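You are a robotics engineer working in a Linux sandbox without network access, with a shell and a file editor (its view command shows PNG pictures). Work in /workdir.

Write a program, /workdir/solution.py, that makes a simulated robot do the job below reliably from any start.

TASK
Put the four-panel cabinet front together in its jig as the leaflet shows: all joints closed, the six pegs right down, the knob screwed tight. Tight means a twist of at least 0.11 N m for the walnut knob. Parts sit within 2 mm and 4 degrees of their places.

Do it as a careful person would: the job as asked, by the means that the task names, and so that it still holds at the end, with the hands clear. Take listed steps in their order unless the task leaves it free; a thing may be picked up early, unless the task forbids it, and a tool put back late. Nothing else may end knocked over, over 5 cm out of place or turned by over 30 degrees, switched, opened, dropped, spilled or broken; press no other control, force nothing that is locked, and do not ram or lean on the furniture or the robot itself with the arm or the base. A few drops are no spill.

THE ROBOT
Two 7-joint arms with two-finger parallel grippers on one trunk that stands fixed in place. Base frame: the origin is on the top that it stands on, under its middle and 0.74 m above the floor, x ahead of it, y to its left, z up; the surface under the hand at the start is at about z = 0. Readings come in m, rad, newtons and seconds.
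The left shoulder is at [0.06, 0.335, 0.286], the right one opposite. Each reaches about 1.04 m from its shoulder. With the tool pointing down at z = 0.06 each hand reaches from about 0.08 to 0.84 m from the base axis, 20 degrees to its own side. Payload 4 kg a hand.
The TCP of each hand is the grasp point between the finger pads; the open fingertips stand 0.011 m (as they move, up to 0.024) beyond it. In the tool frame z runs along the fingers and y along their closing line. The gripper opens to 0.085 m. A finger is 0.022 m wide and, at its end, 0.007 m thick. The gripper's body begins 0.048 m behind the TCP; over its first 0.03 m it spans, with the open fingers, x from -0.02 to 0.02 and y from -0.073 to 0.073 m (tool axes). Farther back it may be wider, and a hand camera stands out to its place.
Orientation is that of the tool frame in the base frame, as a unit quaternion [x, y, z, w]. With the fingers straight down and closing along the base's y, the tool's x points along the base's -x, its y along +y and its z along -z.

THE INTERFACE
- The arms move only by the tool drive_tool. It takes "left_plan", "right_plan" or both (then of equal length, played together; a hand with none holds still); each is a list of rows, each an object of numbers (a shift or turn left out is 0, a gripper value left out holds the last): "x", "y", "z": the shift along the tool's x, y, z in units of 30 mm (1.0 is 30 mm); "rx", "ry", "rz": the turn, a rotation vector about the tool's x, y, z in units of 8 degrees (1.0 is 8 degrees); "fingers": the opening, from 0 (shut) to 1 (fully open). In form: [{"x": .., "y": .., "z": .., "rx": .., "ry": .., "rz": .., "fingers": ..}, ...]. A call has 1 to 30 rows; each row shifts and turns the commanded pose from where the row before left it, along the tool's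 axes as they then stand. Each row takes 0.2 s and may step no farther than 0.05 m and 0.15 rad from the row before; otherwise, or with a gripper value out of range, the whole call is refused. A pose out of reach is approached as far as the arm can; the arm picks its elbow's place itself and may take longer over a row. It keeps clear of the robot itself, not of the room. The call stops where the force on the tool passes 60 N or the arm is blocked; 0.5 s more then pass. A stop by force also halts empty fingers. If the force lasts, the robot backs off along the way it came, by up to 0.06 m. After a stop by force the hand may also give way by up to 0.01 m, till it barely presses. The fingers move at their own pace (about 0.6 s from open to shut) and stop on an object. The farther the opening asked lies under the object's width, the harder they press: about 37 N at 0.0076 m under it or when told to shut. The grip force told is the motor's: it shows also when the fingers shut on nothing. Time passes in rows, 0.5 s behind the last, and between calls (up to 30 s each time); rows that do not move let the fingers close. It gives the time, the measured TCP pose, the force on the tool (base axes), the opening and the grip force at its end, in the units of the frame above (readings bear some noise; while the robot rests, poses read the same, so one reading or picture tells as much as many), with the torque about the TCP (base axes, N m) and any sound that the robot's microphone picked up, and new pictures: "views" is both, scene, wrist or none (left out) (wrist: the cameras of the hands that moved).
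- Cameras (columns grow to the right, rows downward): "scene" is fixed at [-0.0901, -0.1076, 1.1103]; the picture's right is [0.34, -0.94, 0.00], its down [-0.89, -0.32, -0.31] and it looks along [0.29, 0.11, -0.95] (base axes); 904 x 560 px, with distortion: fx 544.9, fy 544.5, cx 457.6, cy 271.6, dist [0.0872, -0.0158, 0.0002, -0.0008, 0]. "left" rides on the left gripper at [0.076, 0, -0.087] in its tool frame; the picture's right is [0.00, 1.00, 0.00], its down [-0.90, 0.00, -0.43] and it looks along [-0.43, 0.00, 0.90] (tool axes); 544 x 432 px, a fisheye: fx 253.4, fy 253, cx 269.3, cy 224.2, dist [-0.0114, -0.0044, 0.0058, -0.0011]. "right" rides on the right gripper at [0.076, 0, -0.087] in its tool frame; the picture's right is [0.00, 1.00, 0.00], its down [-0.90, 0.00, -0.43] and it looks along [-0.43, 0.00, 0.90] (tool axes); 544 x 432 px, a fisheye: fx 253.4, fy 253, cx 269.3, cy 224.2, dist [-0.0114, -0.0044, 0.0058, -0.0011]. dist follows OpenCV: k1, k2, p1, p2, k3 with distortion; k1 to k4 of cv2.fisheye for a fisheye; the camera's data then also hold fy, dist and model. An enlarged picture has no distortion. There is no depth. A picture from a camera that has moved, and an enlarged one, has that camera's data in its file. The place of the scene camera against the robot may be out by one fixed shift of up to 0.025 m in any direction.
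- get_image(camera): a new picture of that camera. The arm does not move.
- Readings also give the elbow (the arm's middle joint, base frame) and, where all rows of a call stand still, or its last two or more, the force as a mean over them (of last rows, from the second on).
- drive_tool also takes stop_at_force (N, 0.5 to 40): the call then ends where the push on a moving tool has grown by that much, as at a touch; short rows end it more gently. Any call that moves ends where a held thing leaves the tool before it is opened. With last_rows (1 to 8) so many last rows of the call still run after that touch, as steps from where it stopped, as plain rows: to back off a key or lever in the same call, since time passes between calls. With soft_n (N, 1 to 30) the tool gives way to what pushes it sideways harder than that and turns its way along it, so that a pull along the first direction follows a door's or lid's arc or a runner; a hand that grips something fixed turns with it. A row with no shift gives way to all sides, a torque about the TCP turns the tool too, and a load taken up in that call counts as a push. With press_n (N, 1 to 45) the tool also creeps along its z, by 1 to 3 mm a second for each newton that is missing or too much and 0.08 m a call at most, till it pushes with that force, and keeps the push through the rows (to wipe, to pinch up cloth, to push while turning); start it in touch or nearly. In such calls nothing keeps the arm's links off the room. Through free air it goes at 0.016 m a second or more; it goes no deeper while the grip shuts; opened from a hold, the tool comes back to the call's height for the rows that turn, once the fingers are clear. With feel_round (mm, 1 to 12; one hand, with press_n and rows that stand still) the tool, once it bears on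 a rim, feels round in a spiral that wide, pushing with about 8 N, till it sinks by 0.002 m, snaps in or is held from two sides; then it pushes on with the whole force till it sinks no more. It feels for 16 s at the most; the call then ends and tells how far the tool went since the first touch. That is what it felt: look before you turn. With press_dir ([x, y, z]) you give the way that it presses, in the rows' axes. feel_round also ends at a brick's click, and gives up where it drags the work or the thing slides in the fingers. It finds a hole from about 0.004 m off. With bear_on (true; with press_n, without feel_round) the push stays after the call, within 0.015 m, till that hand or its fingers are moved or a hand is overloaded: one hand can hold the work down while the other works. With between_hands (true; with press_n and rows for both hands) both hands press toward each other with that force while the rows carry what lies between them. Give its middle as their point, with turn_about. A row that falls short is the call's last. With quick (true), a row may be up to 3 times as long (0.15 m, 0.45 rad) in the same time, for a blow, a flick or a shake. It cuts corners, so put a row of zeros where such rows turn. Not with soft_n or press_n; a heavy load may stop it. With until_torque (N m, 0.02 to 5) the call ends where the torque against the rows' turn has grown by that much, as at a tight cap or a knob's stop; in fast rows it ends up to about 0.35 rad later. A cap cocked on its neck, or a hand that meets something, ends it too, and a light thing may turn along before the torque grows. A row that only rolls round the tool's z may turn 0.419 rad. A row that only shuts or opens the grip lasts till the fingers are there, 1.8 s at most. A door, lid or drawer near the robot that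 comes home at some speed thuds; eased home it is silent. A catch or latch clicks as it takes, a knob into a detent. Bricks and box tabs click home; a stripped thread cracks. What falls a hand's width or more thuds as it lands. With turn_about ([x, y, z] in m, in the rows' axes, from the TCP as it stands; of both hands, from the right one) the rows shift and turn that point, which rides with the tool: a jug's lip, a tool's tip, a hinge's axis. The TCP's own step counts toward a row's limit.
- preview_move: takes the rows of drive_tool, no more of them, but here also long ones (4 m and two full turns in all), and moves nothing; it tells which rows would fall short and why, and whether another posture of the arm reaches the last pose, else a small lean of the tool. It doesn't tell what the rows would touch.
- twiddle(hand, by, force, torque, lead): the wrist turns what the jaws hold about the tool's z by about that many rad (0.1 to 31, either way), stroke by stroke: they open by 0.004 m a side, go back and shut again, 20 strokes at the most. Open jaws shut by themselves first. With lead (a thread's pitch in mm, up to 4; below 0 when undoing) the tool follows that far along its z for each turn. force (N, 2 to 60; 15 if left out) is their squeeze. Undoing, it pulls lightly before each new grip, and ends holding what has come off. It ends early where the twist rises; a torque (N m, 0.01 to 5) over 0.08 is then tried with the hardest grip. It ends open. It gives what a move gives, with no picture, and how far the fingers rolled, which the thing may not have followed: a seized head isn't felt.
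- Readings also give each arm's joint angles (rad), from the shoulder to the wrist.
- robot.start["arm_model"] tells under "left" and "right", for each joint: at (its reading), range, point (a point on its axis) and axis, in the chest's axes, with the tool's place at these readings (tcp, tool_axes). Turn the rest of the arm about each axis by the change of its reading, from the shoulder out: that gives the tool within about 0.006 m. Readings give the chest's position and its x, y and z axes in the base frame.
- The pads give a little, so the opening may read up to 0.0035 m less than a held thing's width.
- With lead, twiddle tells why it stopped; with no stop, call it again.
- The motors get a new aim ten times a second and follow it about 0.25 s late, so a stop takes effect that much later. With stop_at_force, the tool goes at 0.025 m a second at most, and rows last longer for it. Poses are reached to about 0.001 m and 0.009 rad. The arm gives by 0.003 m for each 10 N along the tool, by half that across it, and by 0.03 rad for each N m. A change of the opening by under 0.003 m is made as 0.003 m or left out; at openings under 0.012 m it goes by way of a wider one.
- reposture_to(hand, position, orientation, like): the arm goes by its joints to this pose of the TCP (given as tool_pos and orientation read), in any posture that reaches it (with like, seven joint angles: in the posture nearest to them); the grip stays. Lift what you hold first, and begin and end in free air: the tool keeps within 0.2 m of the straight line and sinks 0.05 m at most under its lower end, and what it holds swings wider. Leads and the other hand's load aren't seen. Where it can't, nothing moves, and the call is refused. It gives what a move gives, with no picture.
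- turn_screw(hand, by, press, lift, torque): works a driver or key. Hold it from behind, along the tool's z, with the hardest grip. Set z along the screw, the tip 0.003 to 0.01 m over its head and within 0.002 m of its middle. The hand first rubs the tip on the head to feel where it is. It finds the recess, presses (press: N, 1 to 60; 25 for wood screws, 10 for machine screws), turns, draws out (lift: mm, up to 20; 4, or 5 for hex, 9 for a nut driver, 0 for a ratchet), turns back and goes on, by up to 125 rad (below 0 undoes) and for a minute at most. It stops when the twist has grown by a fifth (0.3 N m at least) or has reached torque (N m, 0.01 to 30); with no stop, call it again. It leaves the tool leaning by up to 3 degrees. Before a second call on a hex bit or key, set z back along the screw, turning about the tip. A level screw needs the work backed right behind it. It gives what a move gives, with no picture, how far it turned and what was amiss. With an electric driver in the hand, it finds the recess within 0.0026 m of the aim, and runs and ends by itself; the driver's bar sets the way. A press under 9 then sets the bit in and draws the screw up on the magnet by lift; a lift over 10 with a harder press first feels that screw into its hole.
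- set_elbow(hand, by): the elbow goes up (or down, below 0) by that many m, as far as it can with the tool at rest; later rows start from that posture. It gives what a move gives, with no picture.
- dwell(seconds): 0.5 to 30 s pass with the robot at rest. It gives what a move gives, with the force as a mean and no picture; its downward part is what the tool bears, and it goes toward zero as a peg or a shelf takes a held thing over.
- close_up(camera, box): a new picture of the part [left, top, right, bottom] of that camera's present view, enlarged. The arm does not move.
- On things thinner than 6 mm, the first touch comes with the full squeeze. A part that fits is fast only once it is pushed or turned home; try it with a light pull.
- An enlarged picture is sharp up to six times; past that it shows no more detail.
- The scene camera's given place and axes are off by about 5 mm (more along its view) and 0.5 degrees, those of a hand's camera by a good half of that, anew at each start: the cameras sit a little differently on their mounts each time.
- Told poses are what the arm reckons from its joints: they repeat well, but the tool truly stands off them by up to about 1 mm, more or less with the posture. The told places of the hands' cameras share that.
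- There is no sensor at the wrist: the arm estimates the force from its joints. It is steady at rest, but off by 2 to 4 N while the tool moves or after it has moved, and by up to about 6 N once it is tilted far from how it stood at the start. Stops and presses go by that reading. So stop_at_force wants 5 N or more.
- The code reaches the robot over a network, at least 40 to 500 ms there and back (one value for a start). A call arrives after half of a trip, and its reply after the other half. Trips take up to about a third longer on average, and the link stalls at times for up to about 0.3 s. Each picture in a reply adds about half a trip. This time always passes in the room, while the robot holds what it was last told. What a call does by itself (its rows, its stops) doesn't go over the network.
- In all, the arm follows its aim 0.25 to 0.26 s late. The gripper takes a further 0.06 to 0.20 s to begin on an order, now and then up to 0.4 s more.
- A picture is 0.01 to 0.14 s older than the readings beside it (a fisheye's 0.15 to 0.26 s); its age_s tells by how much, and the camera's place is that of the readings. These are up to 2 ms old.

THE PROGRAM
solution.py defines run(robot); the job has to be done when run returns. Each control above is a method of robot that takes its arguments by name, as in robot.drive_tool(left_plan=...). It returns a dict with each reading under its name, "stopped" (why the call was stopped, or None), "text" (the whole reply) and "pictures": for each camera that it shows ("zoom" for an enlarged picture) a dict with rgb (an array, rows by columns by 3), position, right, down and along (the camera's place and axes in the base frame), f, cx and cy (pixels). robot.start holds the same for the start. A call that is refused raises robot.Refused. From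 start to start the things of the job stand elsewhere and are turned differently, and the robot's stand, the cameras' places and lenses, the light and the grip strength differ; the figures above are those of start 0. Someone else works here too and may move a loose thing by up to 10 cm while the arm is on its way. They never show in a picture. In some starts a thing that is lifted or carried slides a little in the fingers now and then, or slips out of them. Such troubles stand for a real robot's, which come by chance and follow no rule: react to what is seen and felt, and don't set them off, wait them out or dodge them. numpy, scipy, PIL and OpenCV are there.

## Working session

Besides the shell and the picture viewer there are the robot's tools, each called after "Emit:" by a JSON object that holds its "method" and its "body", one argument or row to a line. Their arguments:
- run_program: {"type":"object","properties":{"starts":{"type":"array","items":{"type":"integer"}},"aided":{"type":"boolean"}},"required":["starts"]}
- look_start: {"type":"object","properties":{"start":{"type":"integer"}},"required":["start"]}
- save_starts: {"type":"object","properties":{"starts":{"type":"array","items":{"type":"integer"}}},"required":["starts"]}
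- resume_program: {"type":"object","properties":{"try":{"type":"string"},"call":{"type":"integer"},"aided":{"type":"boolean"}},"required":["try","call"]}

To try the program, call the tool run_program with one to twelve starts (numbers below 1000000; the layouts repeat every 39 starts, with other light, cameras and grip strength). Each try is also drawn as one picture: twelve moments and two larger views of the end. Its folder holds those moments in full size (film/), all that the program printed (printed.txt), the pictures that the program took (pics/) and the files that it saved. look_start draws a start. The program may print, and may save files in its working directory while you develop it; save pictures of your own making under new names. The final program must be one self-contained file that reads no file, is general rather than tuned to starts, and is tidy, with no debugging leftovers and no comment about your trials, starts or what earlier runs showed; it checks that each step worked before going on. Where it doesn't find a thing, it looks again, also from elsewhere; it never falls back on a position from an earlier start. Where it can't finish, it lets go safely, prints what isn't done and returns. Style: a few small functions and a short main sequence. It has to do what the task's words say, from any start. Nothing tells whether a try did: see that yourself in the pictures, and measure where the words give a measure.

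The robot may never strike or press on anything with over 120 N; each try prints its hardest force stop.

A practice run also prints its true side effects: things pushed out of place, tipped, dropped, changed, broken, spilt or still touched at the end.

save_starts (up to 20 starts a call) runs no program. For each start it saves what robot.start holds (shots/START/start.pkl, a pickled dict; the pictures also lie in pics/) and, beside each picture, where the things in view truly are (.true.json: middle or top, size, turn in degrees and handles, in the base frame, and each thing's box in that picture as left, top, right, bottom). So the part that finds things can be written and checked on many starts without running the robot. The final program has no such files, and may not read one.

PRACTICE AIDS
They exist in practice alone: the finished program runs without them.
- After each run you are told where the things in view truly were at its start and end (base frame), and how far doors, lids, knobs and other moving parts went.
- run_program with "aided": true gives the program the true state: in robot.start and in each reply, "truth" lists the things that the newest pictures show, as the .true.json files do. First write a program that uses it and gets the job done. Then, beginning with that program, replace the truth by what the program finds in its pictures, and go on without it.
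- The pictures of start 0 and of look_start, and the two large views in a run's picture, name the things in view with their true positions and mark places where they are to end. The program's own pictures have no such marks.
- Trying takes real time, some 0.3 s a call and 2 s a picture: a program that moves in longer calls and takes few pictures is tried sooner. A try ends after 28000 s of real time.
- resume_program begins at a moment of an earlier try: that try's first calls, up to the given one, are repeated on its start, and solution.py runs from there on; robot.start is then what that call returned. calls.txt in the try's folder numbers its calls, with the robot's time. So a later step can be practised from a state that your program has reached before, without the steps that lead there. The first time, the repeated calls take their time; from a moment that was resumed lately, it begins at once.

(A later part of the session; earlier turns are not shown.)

View /workdir/tmp/ends_037.jpg

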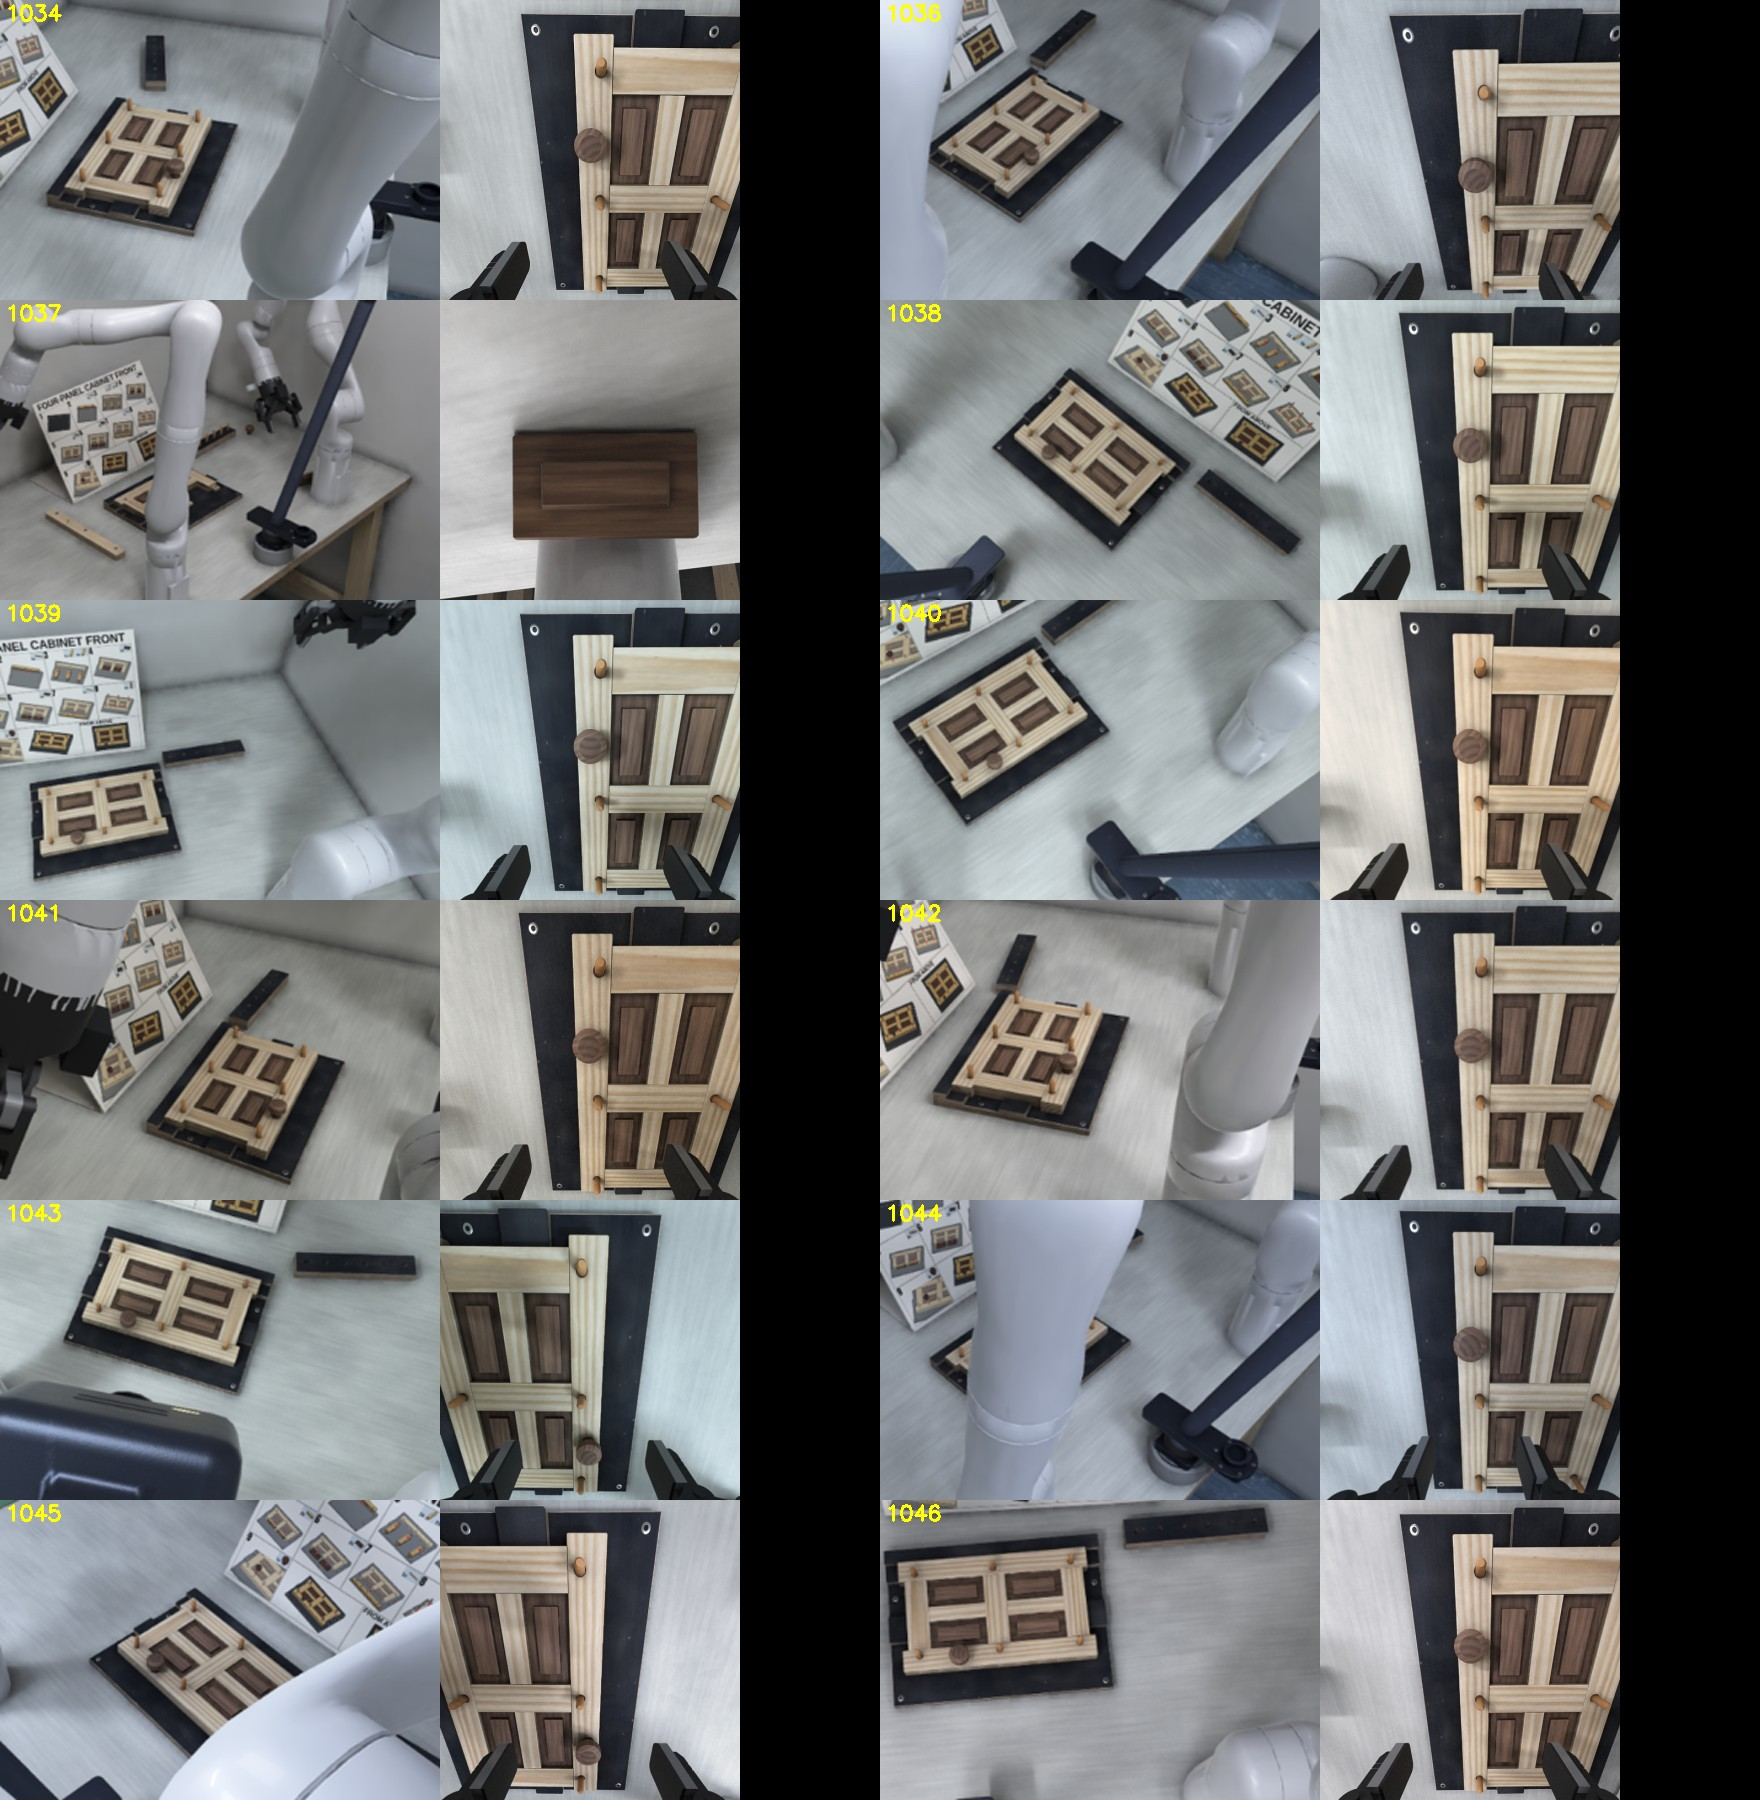

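```bash
cd /workdir && cat src/a_motion.py src/b_world.py
```

```text
"""Puts the four-panel cabinet front together in its jig.

Lengths are in millimetres, turns of poses in degrees, joint angles in radians, poses are 4 x 4 matrices.
A part's frame lies on its underside, with x along it and y towards its grooved side.
The jig's frame lies on the bench amid its four screws, with x towards the fence.
"""
import contextlib
import functools
import itertools
from dataclasses import dataclass, field

import cv2
import numpy as np
from numpy.linalg import inv, norm
from scipy.optimize import least_squares
from scipy.spatial.transform import Rotation


class Trouble(Exception):
    """A step could not be done, or did not come out right."""


class NoWay(Trouble):
    """An arm has no clear way to a pose that it could work in."""


class Lost(Trouble):
    """A part is not where it was thought to be."""

    def __init__(self, part, sign):
        super().__init__(f'the {part.name or part.kind} {sign}')
        self.part = part


# ---------------------------------------------------------------- geometry

def pose(x=0., y=0., z=0., yaw=0., tilt=0.):
    """A frame at x, y, z, turned about the vertical and then tilted about its own y axis."""
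    a, b = np.radians([yaw, tilt])
    ca, sa, cb, sb = np.cos(a), np.sin(a), np.cos(b), np.sin(b)
    return np.array([[ca * cb, -sa, ca * sb, x], [sa * cb, ca, sa * sb, y], [-sb, 0, cb, z], [0, 0, 0, 1]])


def rigid(shift, turn):
    """A pose from a shift and a rotation vector."""
    frame = pose(*shift)
    frame[:3, :3] = cv2.Rodrigues(np.array(turn, float))[0]
    return frame


def between(a, b):
    """The shift and the rotation vector that lead from pose a to pose b, in a's axes."""
    return (b[:3, 3] - a[:3, 3]) @ a[:3, :3], cv2.Rodrigues(a[:3, :3].T @ b[:3, :3])[0].ravel()


def carry(frame, points):
    """Points given in a frame, as seen from outside it."""
    return np.asarray(points, float) @ frame[:3, :3].T + frame[:3, 3]


def yaw_of(frame):
    return np.degrees(np.arctan2(-frame[0, 1], frame[1, 1]))


def wrapped(angle, period=360.):
    return (angle + period / 2) % period - period / 2


def straight(start, *stations, step=40.):
    """Poses, one for each row of a move, along straight lines from start through the stations."""
    poses = []
    for a, b in zip((start,) + stations, stations):
        shift, turn = between(a, b)
        count = int(max(norm(shift) / step, norm(turn) / 0.13)) + 1
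        poses += [a @ rigid(shift * i / count, turn * i / count) for i in range(1, count + 1)]
    return poses


def box(frame, x, y, z):
    """A box as (middle frame, half sizes), from its spans in a frame."""
    spans = np.array([x, y, z], float)
    return frame @ pose(*spans.mean(1)), np.ptp(spans, axis=1) / 2


def box_gaps(balls, boxes):
    """The gap between each ball (x, y, z, radius) and the box nearest to it."""
    frames, halves = (np.array(column) for column in zip(*boxes))
    local = np.abs((balls[None, :, :3] - frames[:, None, :3, 3]) @ frames[:, :3, :3])
    return norm(np.maximum(local - halves[:, None], 0), axis=2).min(0) - balls[:, 3]


def ball_gap(a, b):
    """The least gap between two sets of balls."""
    a, b = a[..., :, None, :], b[..., None, :, :]
    return (norm(a[..., :3] - b[..., :3], axis=-1) - a[..., 3] - b[..., 3]).min()


# ---------------------------------------------------------------- one arm

def finger_reach(opening):
    """How far the fingertips stand beyond the TCP; the fingers swing on links of 57 mm."""
    return np.sqrt(57 ** 2 - ((opening - 13) / 2) ** 2) - 33


def hand_balls(opening):
    """Balls that cover fingers, gripper, cameras and wrist, in the tool frame."""
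    tip, y = finger_reach(opening), opening / 2
    finger = [(x * (11 - r), y + r, tip - back, r) for x in (-1, 0, 1) for back, r in ((4, 4), (12, 5.5), (20, 6))]
    finger += [(0, y + 7, tip - 36, 12), (0, y + 10, tip - 52, 17), (0, 30 + y / 2, -63, 23)]
    palm = [(0, 0, -72, 28), (78, 0, -105, 28), (52, -25, -168, 32), (52, 25, -168, 32)]
    wrist = [(0, 0, -back, 43) for back in (110, 160, 210, 260)]
    return np.array(finger + [(x, -y, z, r) for x, y, z, r in finger] + palm + wrist, float)


def row_between(a, b):
    """The row of drive_tool that leads from pose a to pose b."""
    shift, turn = between(a, b)
    return dict(zip(('x', 'y', 'z', 'rx', 'ry', 'rz'), np.r_[shift / 30, np.degrees(turn) / 8].tolist()))


class Arm:
    """One arm's kinematics, its commanded pose and its latest readings."""

    MARGINS = np.array([.15, .15, .15, .115, .15, .13, .15])
    LINK_BALLS = [(1, 0, 60), (1, 80, 52), (2, 170, 48), (2, 260, 48), (2, 340, 50), (3, 420, 60),
                  (3, 500, 48), (4, 580, 44), (4, 660, 44), (5, 735, 52)]

    def __init__(self, robot, name):
        self.robot, self.name, self.side = robot, name, 1 if name == 'left' else -1
        model = robot.start['arm_model'][name]
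        chest = pose(*np.multiply(robot.start['chest position'], 1000))
        chest[:3, :3] = np.transpose(robot.start['chest axes'])
        tool = pose(*np.multiply(model['tcp'], 1000))
        tool[:3, :3] = Rotation.from_matrix(np.transpose(model['tool_axes'])).as_matrix()
        self.set_axes(model['axis'] @ chest[:3, :3].T, carry(chest, np.multiply(model['point'], 1000)))
        upright = self.frames(-np.array(model['at']))
        self.set_axes(*self.moved_axes(upright))
        self.tool_upright = upright[-1] @ chest @ tool
        self.limits = np.array(model['range']) + self.MARGINS[:, None] * [1, -1]
        self.shoulder = np.r_[self.points[0, :2], self.points[1, 2]]
        self.column = np.array([(*self.shoulder[:2], z, 48) for z in np.arange(0, 260, 30)])
        self.read(robot.start)
        self.aim, self.load, self.mount = self.measured, [], MOUNT
        self.jig, self.tint, self.mishaps, self.trail = None, 0., [], []

    def set_axes(self, axes, points):
        self.axes, self.points = axes / norm(axes, axis=1, keepdims=True), points
        self.twists = np.zeros((7, 4, 4))
        self.twists[:, :3, :3] = np.cross(np.eye(3), self.axes[:, None])
        self.twists[:, :3, 3] = np.cross(points, self.axes)

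    def moved_axes(self, frames):
        turns = frames[:, :3, :3]
        return (turns @ self.axes[..., None])[..., 0], (turns @ self.points[..., None])[..., 0] + frames[:, :3, 3]

    def frames(self, joints):
        """How far each link has moved from where it is when the arm stands upright."""
        q = joints[:, None, None]
        steps = np.eye(4) + np.sin(q) * self.twists + (1 - np.cos(q)) * (self.twists @ self.twists)
        return np.array(list(itertools.accumulate(steps, np.matmul)))

    def tool(self, joints):
        return self.frames(joints)[-1] @ self.tool_upright

    def balls(self, joints, opening=85., load=()):
        """Balls round the links, then round the hand and a load."""
        frames = self.frames(joints)
        links = [(*carry(frames[i], self.shoulder + [0, 0, up]), r) for i, up, r in self.LINK_BALLS]
        hand = np.vstack([hand_balls(opening), *load])
        return np.vstack([links, np.c_[carry(frames[-1] @ self.tool_upright, hand[:, :3]), hand[:, 3]]])

    def solve(self, joints, target):
        """The posture that the least joint motion leads to at the target, or None."""
        for _ in range(8):
            frames = self.frames(joints)
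            tool = frames[-1] @ self.tool_upright
            shift, turn = between(tool, target)
            if norm(shift) < .5 and norm(turn) < .003:
                inside = np.all((self.limits[:, 0] < joints) & (joints < self.limits[:, 1]))
                return joints if inside else None
            axes, points = self.moved_axes(frames)
            jacobian = np.c_[np.cross(axes, tool[:3, 3] - points) / 1000, axes]
            error = np.r_[tool[:3, :3] @ shift / 1000, tool[:3, :3] @ turn]
            joints = joints + jacobian @ np.linalg.solve(jacobian.T @ jacobian + 1e-5 * np.eye(6), error)
        return None

    def follow(self, joints, poses):
        """The postures that drive_tool goes through along the poses, or None if it cannot."""
        path = [joints]
        for target in poses:
            path.append(self.solve(path[-1], target))
            if path[-1] is None or np.abs(path[-1] - path[-2]).max() > .45:
                return None
        return path

    def postures(self, target):
        """Postures that reach the target, the one with the highest elbow first."""
        upper, fore, hand = np.diff([*self.points[[1, 3, 5], 2], self.tool_upright[2, 3]])
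        line = carry(target, [0, 0, -hand]) - self.shoulder
        bend = (line @ line - upper ** 2 - fore ** 2) / (2 * upper * fore)
        if not np.cos(self.limits[3, 1]) < bend < .97:
            return
        bend, sense = np.arccos(bend), np.sign(self.axes[:, 2])
        for swivel in (0, .5, -.5, 1., -1.):
            x, y, z = carry(pose(z=upper, yaw=np.degrees(swivel), tilt=np.degrees(bend)), (0, 0, fore))
            out = np.sqrt(max(line[:2] @ line[:2] - y * y, 1))
            joints = np.array([np.arctan2(line[1], line[0]) - np.arctan2(y, out),
                               np.arctan2(out, line[2]) - np.arctan2(x, z), swivel, bend, 0, 0, 0])
            joints[[0, 2]] *= sense[[0, 2]]
            rest = self.frames(joints)[3, :3, :3].T @ target[:3, :3] @ self.tool_upright[:3, :3].T
            roll = wrapped(np.arctan2(rest[1, 2], rest[0, 2]), np.pi)
            rest = pose(yaw=-np.degrees(roll))[:3, :3] @ rest
            pitch, spin = np.arctan2(rest[0, 2], rest[2, 2]), np.arctan2(rest[1, 0], rest[1, 1])
            joints[4:] = roll * sense[4], pitch, spin * sense[6]
            joints = self.solve(joints, target)
            if joints is not None:
                yield joints

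    def read(self, reply):
        self.reply = reply
        self.joints = np.array(reply[self.name + '_joint angles'])
        self.opening = 1000 * reply[self.name + '_width']
        self.force = np.array(reply[self.name + '_force'])
        self.measured = pose(*np.multiply(reply[self.name + '_tool_pos'], 1000))
        self.measured[:3, :3] = Rotation.from_quat(reply[self.name + '_orientation']).as_matrix()

    def order(self, control, **arguments):
        """Gives the robot an order and takes in its readings. True if nothing stopped the arm."""
        try:
            self.read(getattr(self.robot, control)(**arguments))
        except self.robot.Refused as refusal:
            self.read(self.robot.dwell(seconds=.5))
            self.aim = self.measured
            raise Trouble(f'the {self.name} arm refused an order: {refusal}')
        if self.reply['stopped']:
            self.aim = self.measured
        return not self.reply['stopped']

    def drive(self, poses, *openings, **options):
        """Plays the poses as rows, the first of them with the openings. True if nothing stopped the arm."""
        rows = [row_between(a, b) for a, b in zip([self.aim] + poses, poses)]
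        for row, opening in zip(rows, openings):
            row['fingers'] = float(np.clip(opening / 85, 0, 1))
        for first in range(0, len(rows), 30):
            if not self.order('drive_tool', **{self.name + '_plan': rows[first:first + 30]}, **options):
                return False
        # Rows are steps, so errors of the aim add up; where the hand ends in free air, its reading corrects them.
        shift, turn = between(poses[-1], self.measured)
        share = 0 if options else 1 if norm(shift) > 1.5 or norm(turn) > .012 else .4
        self.aim = poses[-1] @ rigid(share * shift, share * turn)
        return True

    def set_fingers(self, opening):
        self.order('drive_tool', **{self.name + '_plan': [{'fingers': float(opening / 85)}]})

    def feel(self, *stations, force=12, step=5.):
        """Goes slowly through the stations; False if something pushed back harder than the force before the end."""
        return self.drive(straight(self.aim, *stations, step=step), stop_at_force=force)

    def reposture(self, joints, splits=2):
        """Goes by the joints into a posture, in halves if the robot finds no way at one go."""
        target = self.tool(joints)
        try:
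            arrived = self.order('reposture_to', hand=self.name, like=joints.tolist(),
                                 position=(target[:3, 3] / 1000).tolist(),
                                 orientation=Rotation.from_matrix(target[:3, :3]).as_quat().tolist())
        except Trouble:
            if not splits:
                raise
            return self.reposture((self.joints + joints) / 2, splits - 1) and self.reposture(joints, splits - 1)
        self.aim = self.measured
        return arrived


# ---------------------------------------------------------------- the things and the room

BOARD, PEG_FOOT = 12., 14.
SHAPES = {
    'stile': [((-138, 138), (-16, 16), (0, 20))],
    'rail': [((-53, 53), (-16, 16), (0, 20)), ((-73, 73), (-9, 9), (6, 14))],
    'muntin': [((-40.8, 40.8), (-11, 11), (0, 20)), ((-46.5, 46.5), (-5, 5), (6, 14))],
    'panel': [((-46.3, 46.3), (-26.25, 26.25), (6.3, 14)), ((-30.5, 30.5), (-11, 11), (0, 19))],
    'knob': [((-14, 14), (-14, 14), (0, 29.5))],
    'fallen knob': [((0, 14), (-14, 14), (0, 28)), ((-15, 0), (-8.5, 8.5), (0, 22))],
    'peg': [((-4, 4), (-4, 4), (0, 42))],
    'fallen peg': [((-21, 21), (-4, 4), (0, 6))],
    'rack': [((-104.5, 104.5), (-20, 20), (0, 24))],
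    'jig': [((-86.5, 147), (-157.5, 157.5), (0, BOARD)), ((126, 147), (-157.5, 157.5), (0, 29)),
            ((101, 126), (138.5, 157.5), (0, 22)), ((101, 126), (-157.5, -138.5), (0, 22)),
            ((6, 47.5), (130.4, 162), (0, 22)), ((6, 47.5), (-162, -130.4), (0, 22))],
}
SHAPES.update({'fallen ' + kind: [(x, np.subtract(z, 10), np.add(y, SHAPES[kind][0][1][1])) for x, y, z in SHAPES[kind]]
               for kind in ('stile', 'rail', 'muntin')})
HOLES = {'stile': [(-114, 5, 20), (0, 5, 20), (114, 5, 20)], 'rail': [(-64, 0, 14), (64, 0, 14)]}
ROUND, PEGS = ('knob', 'peg'), ('peg', 'fallen peg')
TILTS = (0, 12, -12, 25, -25, 40, -40, 52, -52)
STUD = (-57, -3, 20)
MEETINGS = {90: (250, 0, 115), 180: (250, 0, 145)}
SCREWS = np.array([(x, y, 12.7) for x in (-76.4, 76.4) for y in (-146.8, 146.8)])
DOWN = pose(tilt=180)
OVERHEAD = [box(pose(), (-2000, 2000), (-2000, 2000), (0, 56))]


@dataclass(eq=False)
class Part:
    kind: str
    frame: np.ndarray = None
    name: str = ''
    seat: object = None  # the seat in whose lane it was set down
    fitted: bool = False
    doubts: int = 0  # how often it was missed since it was last in the fingers
    drags: int = 0  # how often it had to be drawn clear since then

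    def boxes(self):
        stud = [box(self.frame @ pose(*STUD), (-3, 3), (-3, 3), (0, 8))] if self.name == 'knob stile' else []
        return [box(self.frame, *spans) for spans in SHAPES[self.kind]] + stud

    def extent(self):
        """Half its length, half its width and its height."""
        return np.max(SHAPES[self.kind], (0, 2))

    def corners(self):
        spans = zip(np.min(SHAPES[self.kind], (0, 2)), self.extent())
        return carry(self.frame, list(itertools.product(*spans)))


@dataclass
class Bench:
    """All that is known of the workplace."""
    robot: object
    arms: list
    jig: Part = None
    leaflet: np.ndarray = None
    parts: list = field(default_factory=list)

    def other(self, arm):
        return self.arms[arm is self.arms[0]]

    def named(self, name):
        return next(part for part in self.parts if name in (part.name, part.kind))

    def loose(self, *names):
        return [part for part in self.parts if not part.fitted and (part.name in names or part.kind in names)]

    def open_holes(self):
        """The mouths of the fitted stiles' holes in which no peg is fitted yet."""
        stiles = sorted((part for part in self.parts if part.fitted and part.kind == 'stile'), key=lambda s: s.name)
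        pegs = [part.frame[:2, 3] for part in self.parts if part.fitted and part.kind == 'peg']
        return [hole for stile in stiles[::-1] for hole in carry(stile.frame, HOLES['stile'])
                if all(norm(peg - hole[:2]) > 50 for peg in pegs)]

    def room(self):
        """Boxes for the bench top, the trunk, the walls and the leaflet's stand."""
        jig, far = self.jig.frame, 2000
        return [box(pose(), (-far, far), (-far, far), (-far, -1)), box(pose(), (-110, 46), (-46, 46), (0, 135)),
                box(pose(tilt=-15), (-200, 30), (-60, 60), (150, 1000)), box(jig, (-far, far), (-far, -598), (0, far)),
                box(jig, (425, far), (-far, far), (0, far)), box(self.leaflet, (-8, 335), (-214, 214), (-300, 0))]

    def things(self, but=None, without=()):
        """Boxes for the jig and the parts, but for one part and without those of some kinds."""
        parts = [part for part in [self.jig] + self.parts if part is not but and part.kind not in without]
        return [b for part in parts if part.frame is not None for b in part.boxes()]


# ---------------------------------------------------------------- moving through free air

def rest_pose(bench, arm):
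    """High up at the arm's own side, out of the other arm's way."""
    y = 560 if arm.side > 0 else min(bench.jig.frame[1, 3] - 420, -320)
    return pose(380, y, 400, 180 + np.degrees(np.arctan2(y - arm.shoulder[1], 320)), 25) @ DOWN


def parked(bench, arm):
    return norm(between(arm.aim, rest_pose(bench, arm))[0]) < 30


def making_way(bench, arm):
    """Balls round an arm as it stands while the other one works, larger ones if its posture there is still open."""
    if parked(bench, arm):
        return arm.balls(arm.joints)
    return arm.balls(next(arm.postures(rest_pose(bench, arm)))) + [0, 0, 0, 40]


def clearances(bench, arm, path, opening, boxes, neighbour, load=()):
    """The room to spare along a path: to the boxes, the other arm, the arm itself and the arms' columns."""
    balls = np.array([arm.balls(joints, opening, load) for joints in path])
    flat, hand = balls.reshape(-1, 4), balls[:, len(arm.LINK_BALLS):]
    guarded = hand + [0, 0, 0, 18] * (hand[..., 3:] > 10)
    return np.array([np.min(box_gaps(flat, bench.room() + boxes) - flat[:, 3] / 4), ball_gap(flat, neighbour) - 20,
                     ball_gap(hand, balls[:, :4]) - 8, ball_gap(flat, bench.other(arm).column) - 8,
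                     ball_gap(guarded, np.vstack([arm.column for arm in bench.arms])) - 8])


def joint_line(a, b):
    return list(np.linspace(a, b, int(np.abs(b - a).max() / .04) + 2))


def thinned(start, poses):
    """As few of the poses as rows of allowed length need, but every fourth at least, lest a joint lag behind."""
    kept, latest = [start], 0
    for number, (this, ahead) in enumerate(zip(poses, poses[1:]), 1):
        shift, turn = between(kept[-1], ahead)
        if norm(shift) > 48 or norm(turn) > .145 or number == latest + 4:
            kept, latest = kept + [this], number
    return kept[1:] + poses[-1:]


def ways(arm, start, goal):
    """Ways between two postures as (postures to go through, slack): the most direct first, the way it came last."""
    yield [start, goal], 0
    yield [start, *(next(arm.postures(pose(z=90) @ arm.tool(q)), q) for q in (start, goal)), goal], 0
    for swing in np.random.default_rng(0).normal(size=(60, 7)) * np.linspace(.15, .6, 60)[:, None]:
        yield [start, np.clip((start + goal) / 2 + swing - [0, .2, 0, .1, 0, 0, 0], *arm.limits.T), goal], 0
    for count in range(0, len(arm.trail), 4):
        yield [start, *arm.trail[:count + 4], goal], 4


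def workable(bench, arm, joints, work, opening, boxes, neighbour):
    """Whether the arm, from this posture, can go straight through the poses of the work."""
    path = arm.follow(joints, straight(arm.tool(joints), *work, step=15))
    return (path is not None and clearances(bench, arm, path[:1], 85, OVERHEAD, neighbour).min() > 0
            and clearances(bench, arm, path, opening, boxes, neighbour).min() > 0)


def reachable(bench, arm, target, work=(), opening=85., boxes=OVERHEAD):
    neighbour = making_way(bench, bench.other(arm))
    return any(workable(bench, arm, joints, work, opening, boxes, neighbour) for joints in arm.postures(target))


def move(bench, arm, target, work=(), opening=85., boxes=OVERHEAD):
    """Takes the hand to the target, into a posture from which the work can follow with that opening among the boxes."""
    other = bench.other(arm)
    neighbour, laden = (other.balls(other.joints, other.opening, load) for load in ((), other.load))
    width = arm.opening if arm.load else 85
    at_start = clearances(bench, arm, [arm.joints], width, OVERHEAD, laden, arm.load)
    least = np.clip(at_start - 2, [-4, -15, -8, -8, -15], 0)

    def clear(path, slack):
        return np.all(clearances(bench, arm, path, width, OVERHEAD, laden, arm.load) > least - slack)

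    def ready(joints):
        return workable(bench, arm, joints, work, opening, boxes, neighbour)

    if np.abs(arm.aim - target).max() < 4 and norm(between(arm.aim, target)[1]) < .03 and ready(arm.joints):
        return
    for goal in filter(ready, arm.postures(target)):
        for way, slack in ways(arm, arm.joints, goal):
            line = [joints for a, b in zip(way, way[1:]) for joints in joint_line(a, b)[1:]]
            if not clear(line[::-2], slack):
                continue
            poses = thinned(arm.aim, [arm.tool(joints) for joints in line] + [target])
            path, fingers = arm.follow(arm.joints, poses), [] if arm.load else [85]
            if path and abs(path[-1][2] - goal[2]) < 1 and clear(path[1:], slack) and ready(path[-1]):
                arrived, way = arm.drive(poses, *fingers), path
            else:
                arrived = all(arm.reposture(joints) for joints in way[1:]) and arm.drive([target], *fingers)
            arm.trail = (way[-2::-1] + arm.trail)[:48]
            if not arrived:
                raise Trouble(f'the {arm.name} arm was stopped on its way: {arm.reply["stopped"]}')
            return
    raise NoWay(f'the {arm.name} arm has no clear way')


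def park(bench, arm):
    if not parked(bench, arm):
        move(bench, arm, rest_pose(bench, arm))


def travel(bench, arm, target, *demands):
    """Like move, with the other arm making way first."""
    park(bench, bench.other(arm))
    move(bench, arm, target, *demands)


def awkwardness(bench, arm, tool):
    """How ill a pose suits an arm: far off, with a twisted wrist, after a change of arms, or failed before."""
    out = tool[:2, 3] - arm.shoulder[:2]
    twist = wrapped(yaw_of(tool) - 180 - np.degrees(np.arctan2(out[1], out[0])))
    failures = sum(np.all(np.abs(tool - failed) < [.1, .1, .1, 10]) for failed in arm.mishaps)
    return max(norm(out) - 450, 0) / 120 + (twist / 130) ** 2 + .7 * parked(bench, arm) + 100 * failures
```

```bash
cd /workdir && cat src/f_handle.py src/f_recover.py
```

```text
# ---------------------------------------------------------------- taking and setting down

# Where along a part the fingers may take it, and how high their tips may stand then, with a cost for each height.
ALONGS = {'stile': (0, 30, -30, 70, -70, 105, -105), 'rail': (0, 20, -20, 38, -38), 'muntin': (0, 25, -25),
          'panel': (0, 28, -28), 'fallen peg': (8, -8)}
TIPS = {'stile': {3.5: 0, 13.5: 5}, 'rail': {4: 0, 12: .1}, 'muntin': {3.5: 0, 13.5: 5}, 'panel': {3.5: 0},
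        'peg': {27: 0}, 'knob': {11: 0}, 'fallen stile': {17: 0, 23: .1}, 'fallen rail': {17: 0, 23: .1},
        'fallen muntin': {14: 0}}


@dataclass(eq=False)
class Hold:
    """How an arm works on a part: the tool's pose in the part's frame, and the opening that it comes down with."""
    arm: Arm
    grip: np.ndarray
    opening: float


def width_of(part, grip=DOWN):
    """The part's size between the fingers."""
    return 2. * SHAPES[part.kind][0][int(abs(grip[1, 1]) > .7)][1]


def grip_pose(width, along, tip, yaw, tilt):
    """The tool's pose in a part's frame with the fingers' lowest corner at the height tip."""
    return pose(along, 0, tip + 11 * abs(np.sin(np.radians(tilt))), yaw, tilt) @ DOWN @ pose(z=-finger_reach(width))


def grips(part, tilts=TILTS, alongs=()):
    """The ways to take a part, each as (cost, grip, opening); the fingers open wider for one that was missed."""
    tips, width = TIPS.get(part.kind, {.5: 0}), width_of(part)
    choices = itertools.product(alongs or ALONGS.get(part.kind, (0,)), tips,
                                range(0, 360, 30 if part.kind in ROUND else 180), tilts, (10, 22)[:max(part.doubts, 1)])
    across = [(abs(along) / 35 + abs(tilt) / 12 + (tilt < -20) + tips[tip] - play / 10,
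               grip_pose(width, along, tip, yaw, tilt), width + play) for along, tip, yaw, tilt, play in choices]
    by_ends = [(8 + abs(aside) / 4 + abs(tilt) / 12, pose(yaw=yaw) @ grip_pose(42, aside, .5, 0, tilt), 54)
               for aside in (0, 9, -9) for yaw in (90, -90) for tilt in tilts if part.kind == 'fallen peg']
    return across + by_ends


def approach(tool):
    """The poses that lead down to a grip: hovering, just above it, and at it."""
    return [pose(z=26) @ tool @ pose(z=-74), pose(z=26) @ tool, tool]


def course(hold, frames):
    """The poses of a hand that comes down at the first of the frames, goes through them and leaves from the last."""
    tools = [frame @ hold.grip for frame in frames]
    return approach(tools[0]) + (tools[1:] + approach(tools[-1])[1::-1] if tools[1:] else [])


def can_do(bench, part, hold, frames):
    """Whether the hand can come down on the part at the first of the frames and go with it through the others."""
    above, *work = course(hold, frames)
    boxes, balls = bench.things(but=part), hand_balls(hold.opening)
    fits = all(np.all(box_gaps(np.c_[carry(tool, balls[:, :3]), balls[:, 3]], boxes + bench.room()) > balls[:, 3] / 4)
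               for tool in work[1:len(frames) + 1])
    return fits and reachable(bench, hold.arm, above, work, hold.opening, boxes)


def holds(bench, choices, frames):
    """The grips with either arm as (cost at these frames, hold), the cheapest first; none that has failed twice."""
    costed = [(cost + sum(awkwardness(bench, arm, frame @ grip) for frame in frames), Hold(arm, grip, opening))
              for cost, grip, opening in choices for arm in bench.arms]
    return sorted((pair for pair in costed if pair[0] < 190), key=lambda pair: pair[0])


def plan_work(bench, part, choices, frames):
    """The cheapest hold that goes with the part through the frames."""
    for _, hold in holds(bench, choices, frames[-1:]):
        if can_do(bench, part, hold, frames):
            return hold
    raise Trouble(f'no hand can get at the {part.kind}')


def plan_carry(bench, part, goals, tilts=TILTS):
    """The cheapest (cost, hold, goal) that takes the part to one of the goals, or None."""
    choices = [(cost + awkwardness(bench, hold.arm, goal @ hold.grip), hold, goal)
               for cost, hold in holds(bench, grips(part, tilts), [part.frame]) for goal in goals]
    can_take = functools.cache(lambda hold: can_do(bench, part, hold, [part.frame]))
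    return next(((cost, hold, goal) for cost, hold, goal in sorted(choices, key=lambda choice: choice[0])
                 if cost < 190 and can_take(hold) and can_do(bench, part, hold, [goal])), None)


def gaps_round(bench, part, frame, boxes=()):
    """The gaps round the foot of the part, if it lay at this frame, to the room and to the boxes or else all things."""
    columns = [box(pose(*arm.shoulder[:2]), (-45, 45), (-45, 45), (0, 300)) for arm in bench.arms]
    boxes = (boxes or bench.things(but=part)) + bench.room()[1:] + columns
    edge = carry(frame, outline(part.kind)[:, :3] * [1, 1, 0] + [0, 0, 6])
    return box_gaps(np.c_[edge, np.zeros(len(edge))], boxes)


def free_spots(bench, part):
    """Frames on the bare bench where the part could lie for a while, the nearest to the jig first."""
    spots = grid(bench.jig.frame, (-200, 300), (-520, 520), 0, 40).reshape(-1, 3)
    for spot in sorted(spots, key=lambda spot: norm(spot - bench.jig.frame[:3, 3])):
        frames = (pose(*spot[:2], 0, yaw) for yaw in range(0, 360, 45))
        yield from (frame for frame in frames if gaps_round(bench, part, frame).min() > 25)


def takes(bench, part, frame, alongs=()):
    """The holds that can take the part if it lies at this frame, the cheapest first."""
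    choices = holds(bench, grips(part, alongs=alongs), [frame])
    return (hold for _, hold in choices if can_do(bench, part, hold, [frame]))


def plan_detour(bench, part, goals, tilts=TILTS):
    """A (hold, spot) that takes the part to a spot from which another hold takes it to one of the goals."""
    possible = list(itertools.islice(takes(bench, part, part.frame), 4))
    for spot in free_spots(bench, part) if possible else ():
        hold = next((hold for hold in possible if can_do(bench, part, hold, [spot])), None)
        before, part.frame = part.frame, spot
        onward = hold and plan_carry(bench, part, goals, tilts[:1])
        part.frame = before
        if onward:
            return hold, spot
    return None


def touches(part, height, alongs=(0,)):
    """The ways to set the shut fingers' lowest point at a height over a part's middle line, in the form of grips."""
    return [(abs(along) / 20 + abs(tilt) / 12,
             pose(along, 0, height, yaw, tilt) @ DOWN @ pose(9 * np.sign(tilt), 0, -finger_reach(0)), 0)
            for along in alongs for yaw in range(0, 360, 30) for tilt in TILTS]


def plan_drag(bench, part):
    """A (hold, frame): fingertips on the part that draw it, clear of the work, to where a hand can grip it."""
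    def crowding(track, boxes=()):
        return [np.sum(gaps_round(bench, part, frame, boxes) < 5) for frame in track]

    def cost(track):
        return sum(crowding(track)) - min(gaps_round(bench, part, track[-1]).min(), 40)

    length, _, top = part.extent()
    firm = [b for other in [bench.jig] + bench.parts if other.fitted or other.kind in ('jig', 'rack')
            for b in other.boxes()]
    tracks = [[pose(*carry(pose(yaw=yaw), (share * distance, 0, 0))) @ part.frame for share in (0, .1, .4, .7, 1)]
              for distance in (25, 45, 70, 120) for yaw in range(0, 360, 30)]
    tracks = [track for track in tracks if max(np.diff(crowding(track, firm))) <= 0]
    for track in sorted(tracks, key=cost):
        if all(any(takes(bench, part, frame)) for frame in track[3:]):
            for _, hold in holds(bench, touches(part, top + 2, (0, length / 2, -length / 2)), [part.frame]):
                if can_do(bench, part, hold, [part.frame, track[-1]]):
                    return hold, track[-1]
    raise Trouble(f'no hand can get at the {part.kind}')


def plan_shove(bench, part):
    """A (hold, frame): fingertips behind one end of the part that push it along its length into the open, or None."""
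    for distance in 110, -110, 70, -70:
        end, behind = part.frame @ pose(distance), -np.sign(distance) * (part.extent()[0] + 20)
        if gaps_round(bench, part, end).min() > 5 and any(takes(bench, part, end)):
            for _, hold in holds(bench, touches(part, 5, [behind]), [part.frame]):
                if can_do(bench, part, hold, [part.frame, end]):
                    return hold, end
    return None


def hover(bench, part, hold, frames):
    """Brings the hand over the first of the frames, ready for work at them."""
    above, *work = course(hold, frames)
    try:
        travel(bench, hold.arm, above, work, hold.opening, bench.things(but=part))
    except Trouble:
        hold.arm.mishaps += [frame @ hold.grip for frame in frames]
        raise


def check_place(bench, arm, part):
    """Measures the part from where the hand hovers; one that may lean is left to the fingers to confirm."""
    if not (measure(bench, look(bench, arm, part.corners()), part) or part.doubts > 1 or part.kind == 'fallen knob'):
        raise Lost(part, 'is not where it was thought to be')


def come_down(part, hold):
    """Takes the hovering hand down to the part."""
    arm, (_, above, at) = hold.arm, approach(part.frame @ hold.grip)
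    arrived = arm.drive(straight(arm.aim, above), hold.opening) and norm(between(above, arm.measured)[0]) < 6
    if not (arrived and arm.feel(at)):
        arm.mishaps.append(at)
        raise Lost(part, 'or something else was in the way of the fingers')


def take(part, hold):
    """Comes down on the part and shuts the fingers on it; one that may lean can be of another width."""
    arm = hold.arm
    come_down(part, hold)
    arm.set_fingers(0)
    width = width_of(part, hold.grip)
    less, more = (width / 2, 7) if part.doubts > 1 else (4, 2)
    if not -less < arm.opening - width < more:
        raise Lost(part, 'was not between the fingers')
    part.doubts = part.drags = 0


def let_go(arm, opening):
    """Opens the fingers so far, takes the hand up from its work, and opens it wide."""
    way_up = approach(arm.aim)[1::-1]
    for _ in range(2):
        if arm.drive([arm.aim] + straight(arm.aim, *way_up), opening, opening, opening, 85):
            return


def go(arm, *stations):
    if not arm.drive(straight(arm.aim, *stations, step=25)) or arm.opening < 3:
        raise Trouble(f'the {arm.name} arm was stopped: {arm.reply["stopped"]}')


def set_down(part, hold, goal):
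    """Lowers the part, which is held over the goal, and lets it go."""
    go(hold.arm, pose(z=22) @ goal @ hold.grip)
    hold.arm.feel(goal @ hold.grip, force=15)
    part.frame = goal
    let_go(hold.arm, hold.opening)


def set_aside(bench, part, hold):
    """Puts the held part back, or else on a free spot of the bench."""
    go(hold.arm, pose(z=max(150 - hold.arm.aim[2, 3], 0)) @ hold.arm.aim)
    for spot in itertools.chain([part.frame], free_spots(bench, part)):
        if can_do(bench, part, hold, [spot]):
            hover(bench, part, hold, [spot])
            return set_down(part, hold, spot)


def check_held(part, arm):
    """A part that has slipped out of the fingers is to be sought under the hand."""
    if arm.opening < width_of(part) - 5 or 'left the tool' in (arm.reply['stopped'] or ''):
        part.frame = pose(*arm.measured[:2, 3])
        raise Lost(part, 'slipped out of the fingers')


@contextlib.contextmanager
def carrying(bench, part, hold):
    """Watches over a part in the air, and sets it aside after trouble."""
    arm, (length, width, height) = hold.arm, part.extent()
    middles = [(x, 0, height / 2) for x in np.linspace(width - length, length - width, int(length / 12) + 1)]
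    arm.load = [(*middle, min(width, 16)) for middle in carry(inv(hold.grip), middles)]
    try:
        yield
    except Trouble:
        check_held(part, arm)
        with contextlib.suppress(Trouble):
            set_aside(bench, part, hold)
        check_held(part, arm)
        raise
    finally:
        arm.load = []


def bring(bench, part, hold, goal):
    """Takes the part from where it lies and holds it high over the goal."""
    hover(bench, part, hold, [part.frame])
    check_place(bench, hold.arm, part)
    take(part, hold)
    part.seat = None
    with carrying(bench, part, hold):
        go(hold.arm, *approach(hold.arm.aim)[1::-1])
        hover(bench, part, hold, [goal])


def shift(bench, part, hold, goal):
    """Takes the part from where it lies and sets it down at the goal."""
    bring(bench, part, hold, goal)
    with carrying(bench, part, hold):
        set_down(part, hold, goal)


def drag(bench, part):
    """Draws the part along under the fingertips or, every other time, pushes it off what it may be leaning on."""
    part.doubts, part.drags = 0, part.drags + 1
    shove = part.drags % 2 == 0 and plan_shove(bench, part)
    hold, end = shove or plan_drag(bench, part)
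    arm, step = hold.arm, (end - part.frame)[:2, 3]
    hover(bench, part, hold, [part.frame, end])
    measure(bench, look(bench, arm, part.corners()), part)
    arm.set_fingers(0)
    if shove:
        come_down(part, hold)
        arm.feel(pose(*step) @ arm.aim)
    else:
        arm.feel(*approach(pose(z=-7) @ part.frame @ hold.grip)[1:], force=10)
        arm.drive(straight(arm.aim, pose(*step) @ arm.aim, step=6), press_n=12, press_dir=(-arm.aim[2, :3]).tolist())
        arm.aim = arm.measured
    let_go(arm, 0)
    part.frame, part.seat = end, None
    raise Lost(part, 'had to be drawn clear')


def plan_fetch(bench, part, goals, tilts=TILTS):
    """The (hold, goal) that carries the part to one of the goals, after moving it to a better spot if need be."""
    plan = plan_carry(bench, part, goals, tilts)
    if plan is None:
        detour = plan_detour(bench, part, goals, tilts)
        if detour is None:
            drag(bench, part)
        shift(bench, part, *detour)
        plan = plan_carry(bench, part, goals, tilts)
    if plan is None:
        raise Trouble(f'no hand can carry the {part.kind} to its place')
    return plan[1:]


def handiest(bench, parts, goals):
    """Of parts that are alike, one that is on its way or has gone astray, or else the easiest to carry to the goals."""
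    begun = [part for part in parts if part.seat] + [part for part in parts if part.doubts]
    return begun[0] if begun else min(parts, key=lambda part: (plan_carry(bench, part, goals) or [np.inf])[0])


# ---------------------------------------------------------------- what has fallen or was moved

def find_on_top(bench, views, part, height=53.):
    """Seeks a part on top of the work: all pictures have to show its wood there, and not just the work behind."""
    material, points = MATERIAL[part.kind], grid(pose(), MAP_X, MAP_Y, height, MAP_STEP)
    layers = np.array([material_maps(bench, [view], height)[material] for view in views])
    hull, over_jig = np.where(layers == 0, 1, layers).min(0), covered(bench.jig, 30)
    alike = [b for other in bench.parts if other.fitted and MATERIAL.get(other.kind) == material for b in other.boxes()]
    behind = [crossed(view.camera[:3, 3], 2 * points[over_jig] - view.camera[:3, 3], alike) for view in views]
    hull[over_jig] *= np.where(np.all(behind | (layers[:, over_jig] == 0), axis=0) & (hull[over_jig] > 0), 0, 1)
    score, frame = best_match(np.where(over_jig, hull, -1), part.kind)
    print('ONTOP', score, frame[:2, 3], yaw_of(frame))  # dev
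    if score > .4:
        part.frame, part.name = pose(z=ground(bench, part, frame[:3, 3])) @ frame, ''
    return score > .4


def relocate(bench, part):
    """Seeks a lost part: near its last place, over the whole bench, on top of the work, and at last half hidden."""
    place = part.frame[:3, 3]
    near = look_at(bench, place[None], [place + (x, y, 340) for x, y in ((0, 0), (80, 0), (80, 100), (80, -100))], None)
    views = [near] if near else []
    for shift in 0, 50:
        if views and find_parts(bench, views, [part]):
            return
        views += [view for arm in bench.arms for view in survey(bench, arm, shift)]
    if find_parts(bench, views, [part]) or find_on_top(bench, views, part):
        return
    if not any(find_parts(bench, views[:count], [part], least) for least in (.35, .25) for count in (1, None)):
        raise Lost(part, 'is not to be found')


def knob_has_fallen(view, knob):
    """Whether the picture shows the knob's screw hole, or its foot beside its head, which turns its frame."""
    points = square(pose(*knob.frame[:3, 3]), 30, .5, 15)
    bright, warm, _ = view.colours(points)
    wood = cv2.GaussianBlur(warm, (0, 0), 2) > view.arm.tint + .1
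    out = norm(points - points[60, 60], axis=-1)
    depth = cv2.distanceTransform((wood | (out < 7)).astype(np.uint8), cv2.DIST_L2, 5) * (out < 9)
    head = points[depth > depth.max() - 4].mean(0)
    out = norm(points - head, axis=-1)
    foot = points[wood & (out > 16.5) & (out < 22)]
    print('KNOBFOOT', len(foot), np.median(bright[out < 1.5]) - np.median(bright[out < 7]))  # dev
    if 80 < len(foot) < 400:
        x, y, _ = head - foot.mean(0)
        knob.frame = pose(*head[:2], knob.frame[2, 3], np.degrees(np.arctan2(y, x))) @ pose(-4)
        return True
    return np.median(bright[out < 1.5]) < np.median(bright[out < 7]) - .3


def lies_on_side(bench, view, part, flat):
    """Whether the picture shows the part in its fallen shape; a muntin tells it only by a groove on top."""
    if part.kind == 'fallen knob':
        return knob_has_fallen(view, part)
    if part.kind == 'fallen muntin':
        return measure(bench, view, part) and shows_groove(view, part.frame @ pose(0, -10, 22))
    return part.kind in SHAPES and not flat and measure(bench, view, part)


def lies_face_down(view, part):
    """Whether a panel shows no end of its raised field, or a stile no peg holes. The other parts have no face."""
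    if part.kind == 'panel':
        ends = np.array([view.colours(grid(part.frame, (x - 3.5, x + 3.5), (-8, 8), 17, .5))[0].mean(1)
                         for x in (-30.5, 30.5)])
        print('FACE', np.abs(ends[:, 3:] - ends[:, :-3]).max())  # dev
        return np.abs(ends[:, 3:] - ends[:, :-3]).max() < .12
    if part.kind == 'stile':
        bright = [view.colours(square(part.frame @ pose(x), 11, .5, 20))[0].ravel() for x, _, _ in HOLES['stile']]
        print('FACE', np.median(bright, axis=1) - np.percentile(bright, 5, axis=1))  # dev
        return np.median(np.median(bright, axis=1) - np.percentile(bright, 5, axis=1)) < .3
    return False


def lies_free(bench, part):
    return part.frame[2, 3] <= BOARD + 1 and gaps_round(bench, part, part.frame).min() > 3


def lay_aside(bench, part, spots, tilts=TILTS):
    """Takes the part to one of a choice of the spots, other than where it lies."""
    spots = (spot for spot in spots if norm(spot[:2, 3] - part.frame[:2, 3]) > 50)
    shift(bench, part, *plan_fetch(bench, part, list(itertools.islice(spots, 0, 500, 11)), tilts))


def meeting(part, arm, angle):
    """A part's frame in the air before the trunk, rolled by half the angle so that the arm has it from its own side."""
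    return rigid(MEETINGS[angle], (-arm.side * np.radians(angle / 2), 0, 0)) @ pose(z=-part.extent()[2] / 2)


def withdraw(hold):
    arm = hold.arm
    arm.drive([arm.aim] * 3 + straight(arm.aim, arm.aim @ pose(z=-90), step=25), hold.opening)


def take_over(bench, part, arm):
    """Grips, by its free end, a part that the other hand holds out; returns the hold."""
    for _, grip, opening in sorted(grips(part, alongs=(28, -28)), key=lambda choice: choice[0]):
        tool = part.frame @ grip
        with contextlib.suppress(NoWay):
            move(bench, arm, tool @ pose(z=-80), [tool], opening)
            arm.set_fingers(opening)
            if arm.feel(tool):
                arm.set_fingers(0)
            if abs(arm.opening - width_of(part)) < 4:
                return Hold(arm, grip, opening)
            withdraw(Hold(arm, grip, opening))
            break
    raise Trouble(f'the {arm.name} hand could not take the {part.kind} over')


def hand_over(bench, part, angle):
    """Turns a part about its length by passing it from hand to hand; one that lies badly is only laid aside."""
    choices = ((hold, meeting(part, hold.arm, angle) @ pose(yaw=yaw))
               for hold in takes(bench, part, part.frame, (28, -28)) for yaw in (0, 180))
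    giver, goal = next(((hold, goal) for hold, goal in choices if can_do(bench, part, hold, [goal])), (None, None))
    if giver is None or not lies_free(bench, part):
        return lay_aside(bench, part, free_spots(bench, part))
    turned, arm = Part(part.kind.split()[-1], doubts=2), bench.other(giver.arm)
    turned.frame = meeting(turned, arm, angle)
    bring(bench, part, giver, goal)
    with carrying(bench, part, giver):
        go(giver.arm, goal @ giver.grip)
        taker = take_over(bench, turned, arm)
    withdraw(giver)
    part.kind = turned.kind
    part.frame = next((spot for spot in free_spots(bench, part) if can_do(bench, part, taker, [spot])), part.frame)
    with carrying(bench, part, taker):
        hover(bench, part, taker, [part.frame])
        return set_down(part, taker, part.frame)


def set_right(bench, view, part, flat):
    """Works on a part that has fallen over, that leans or that was missed twice. False if there is no need."""
    kind, part.kind = part.kind, 'fallen ' + part.kind
    try:
        fallen = lies_on_side(bench, view, part, flat)
        if fallen and kind == 'knob':
            stood_up = pose(z=15, tilt=-78) @ pose(z=-15)
            lay_aside(bench, part, (spot @ stood_up for spot in free_spots(bench, part)), (39, -39))
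        elif fallen:
            hand_over(bench, part, 90)
    finally:
        part.kind = kind
    if fallen:
        return True
    part.doubts += not flat
    propped = kind == 'stile' and lies_free(bench, part)  # by its stud, if it is not flat
    if (flat or propped) and lies_face_down(view, part):
        hand_over(bench, part, 180)
    elif part.doubts > 4:
        drag(bench, part)
    elif part.doubts > 1:
        find_parts(bench, [look(bench, view.arm)], [part])
        lay_aside(bench, part, free_spots(bench, part))
    else:
        return False
    return True


def recover(bench, part):
    """Finds a lost part again and, unless it is well on its way home, sees to it that it lies flat and free."""
    in_front = part.fitted or part.name == 'set peg' or on_stud(bench, part)
    if in_front and (front_has_moved(bench) or part.fitted):
        return push_front(bench)
    part.doubts += 1
    if part.kind in PEGS:
        return find_pegs(bench)
    for _ in range(5):
        relocate(bench, part)
        on_its_way = part.seat and progress(bench, part) > part.seat.entry + 12
        view = look_down_on(bench, part)
        flat = view and measure(bench, view, part)
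        if not view or on_its_way or on_stud(bench, part) or not set_right(bench, view, part, flat):
            return None
        print('SET RIGHT', part.kind)  # dev
        part.doubts = 1
    raise Lost(part, 'does not lie right')
```

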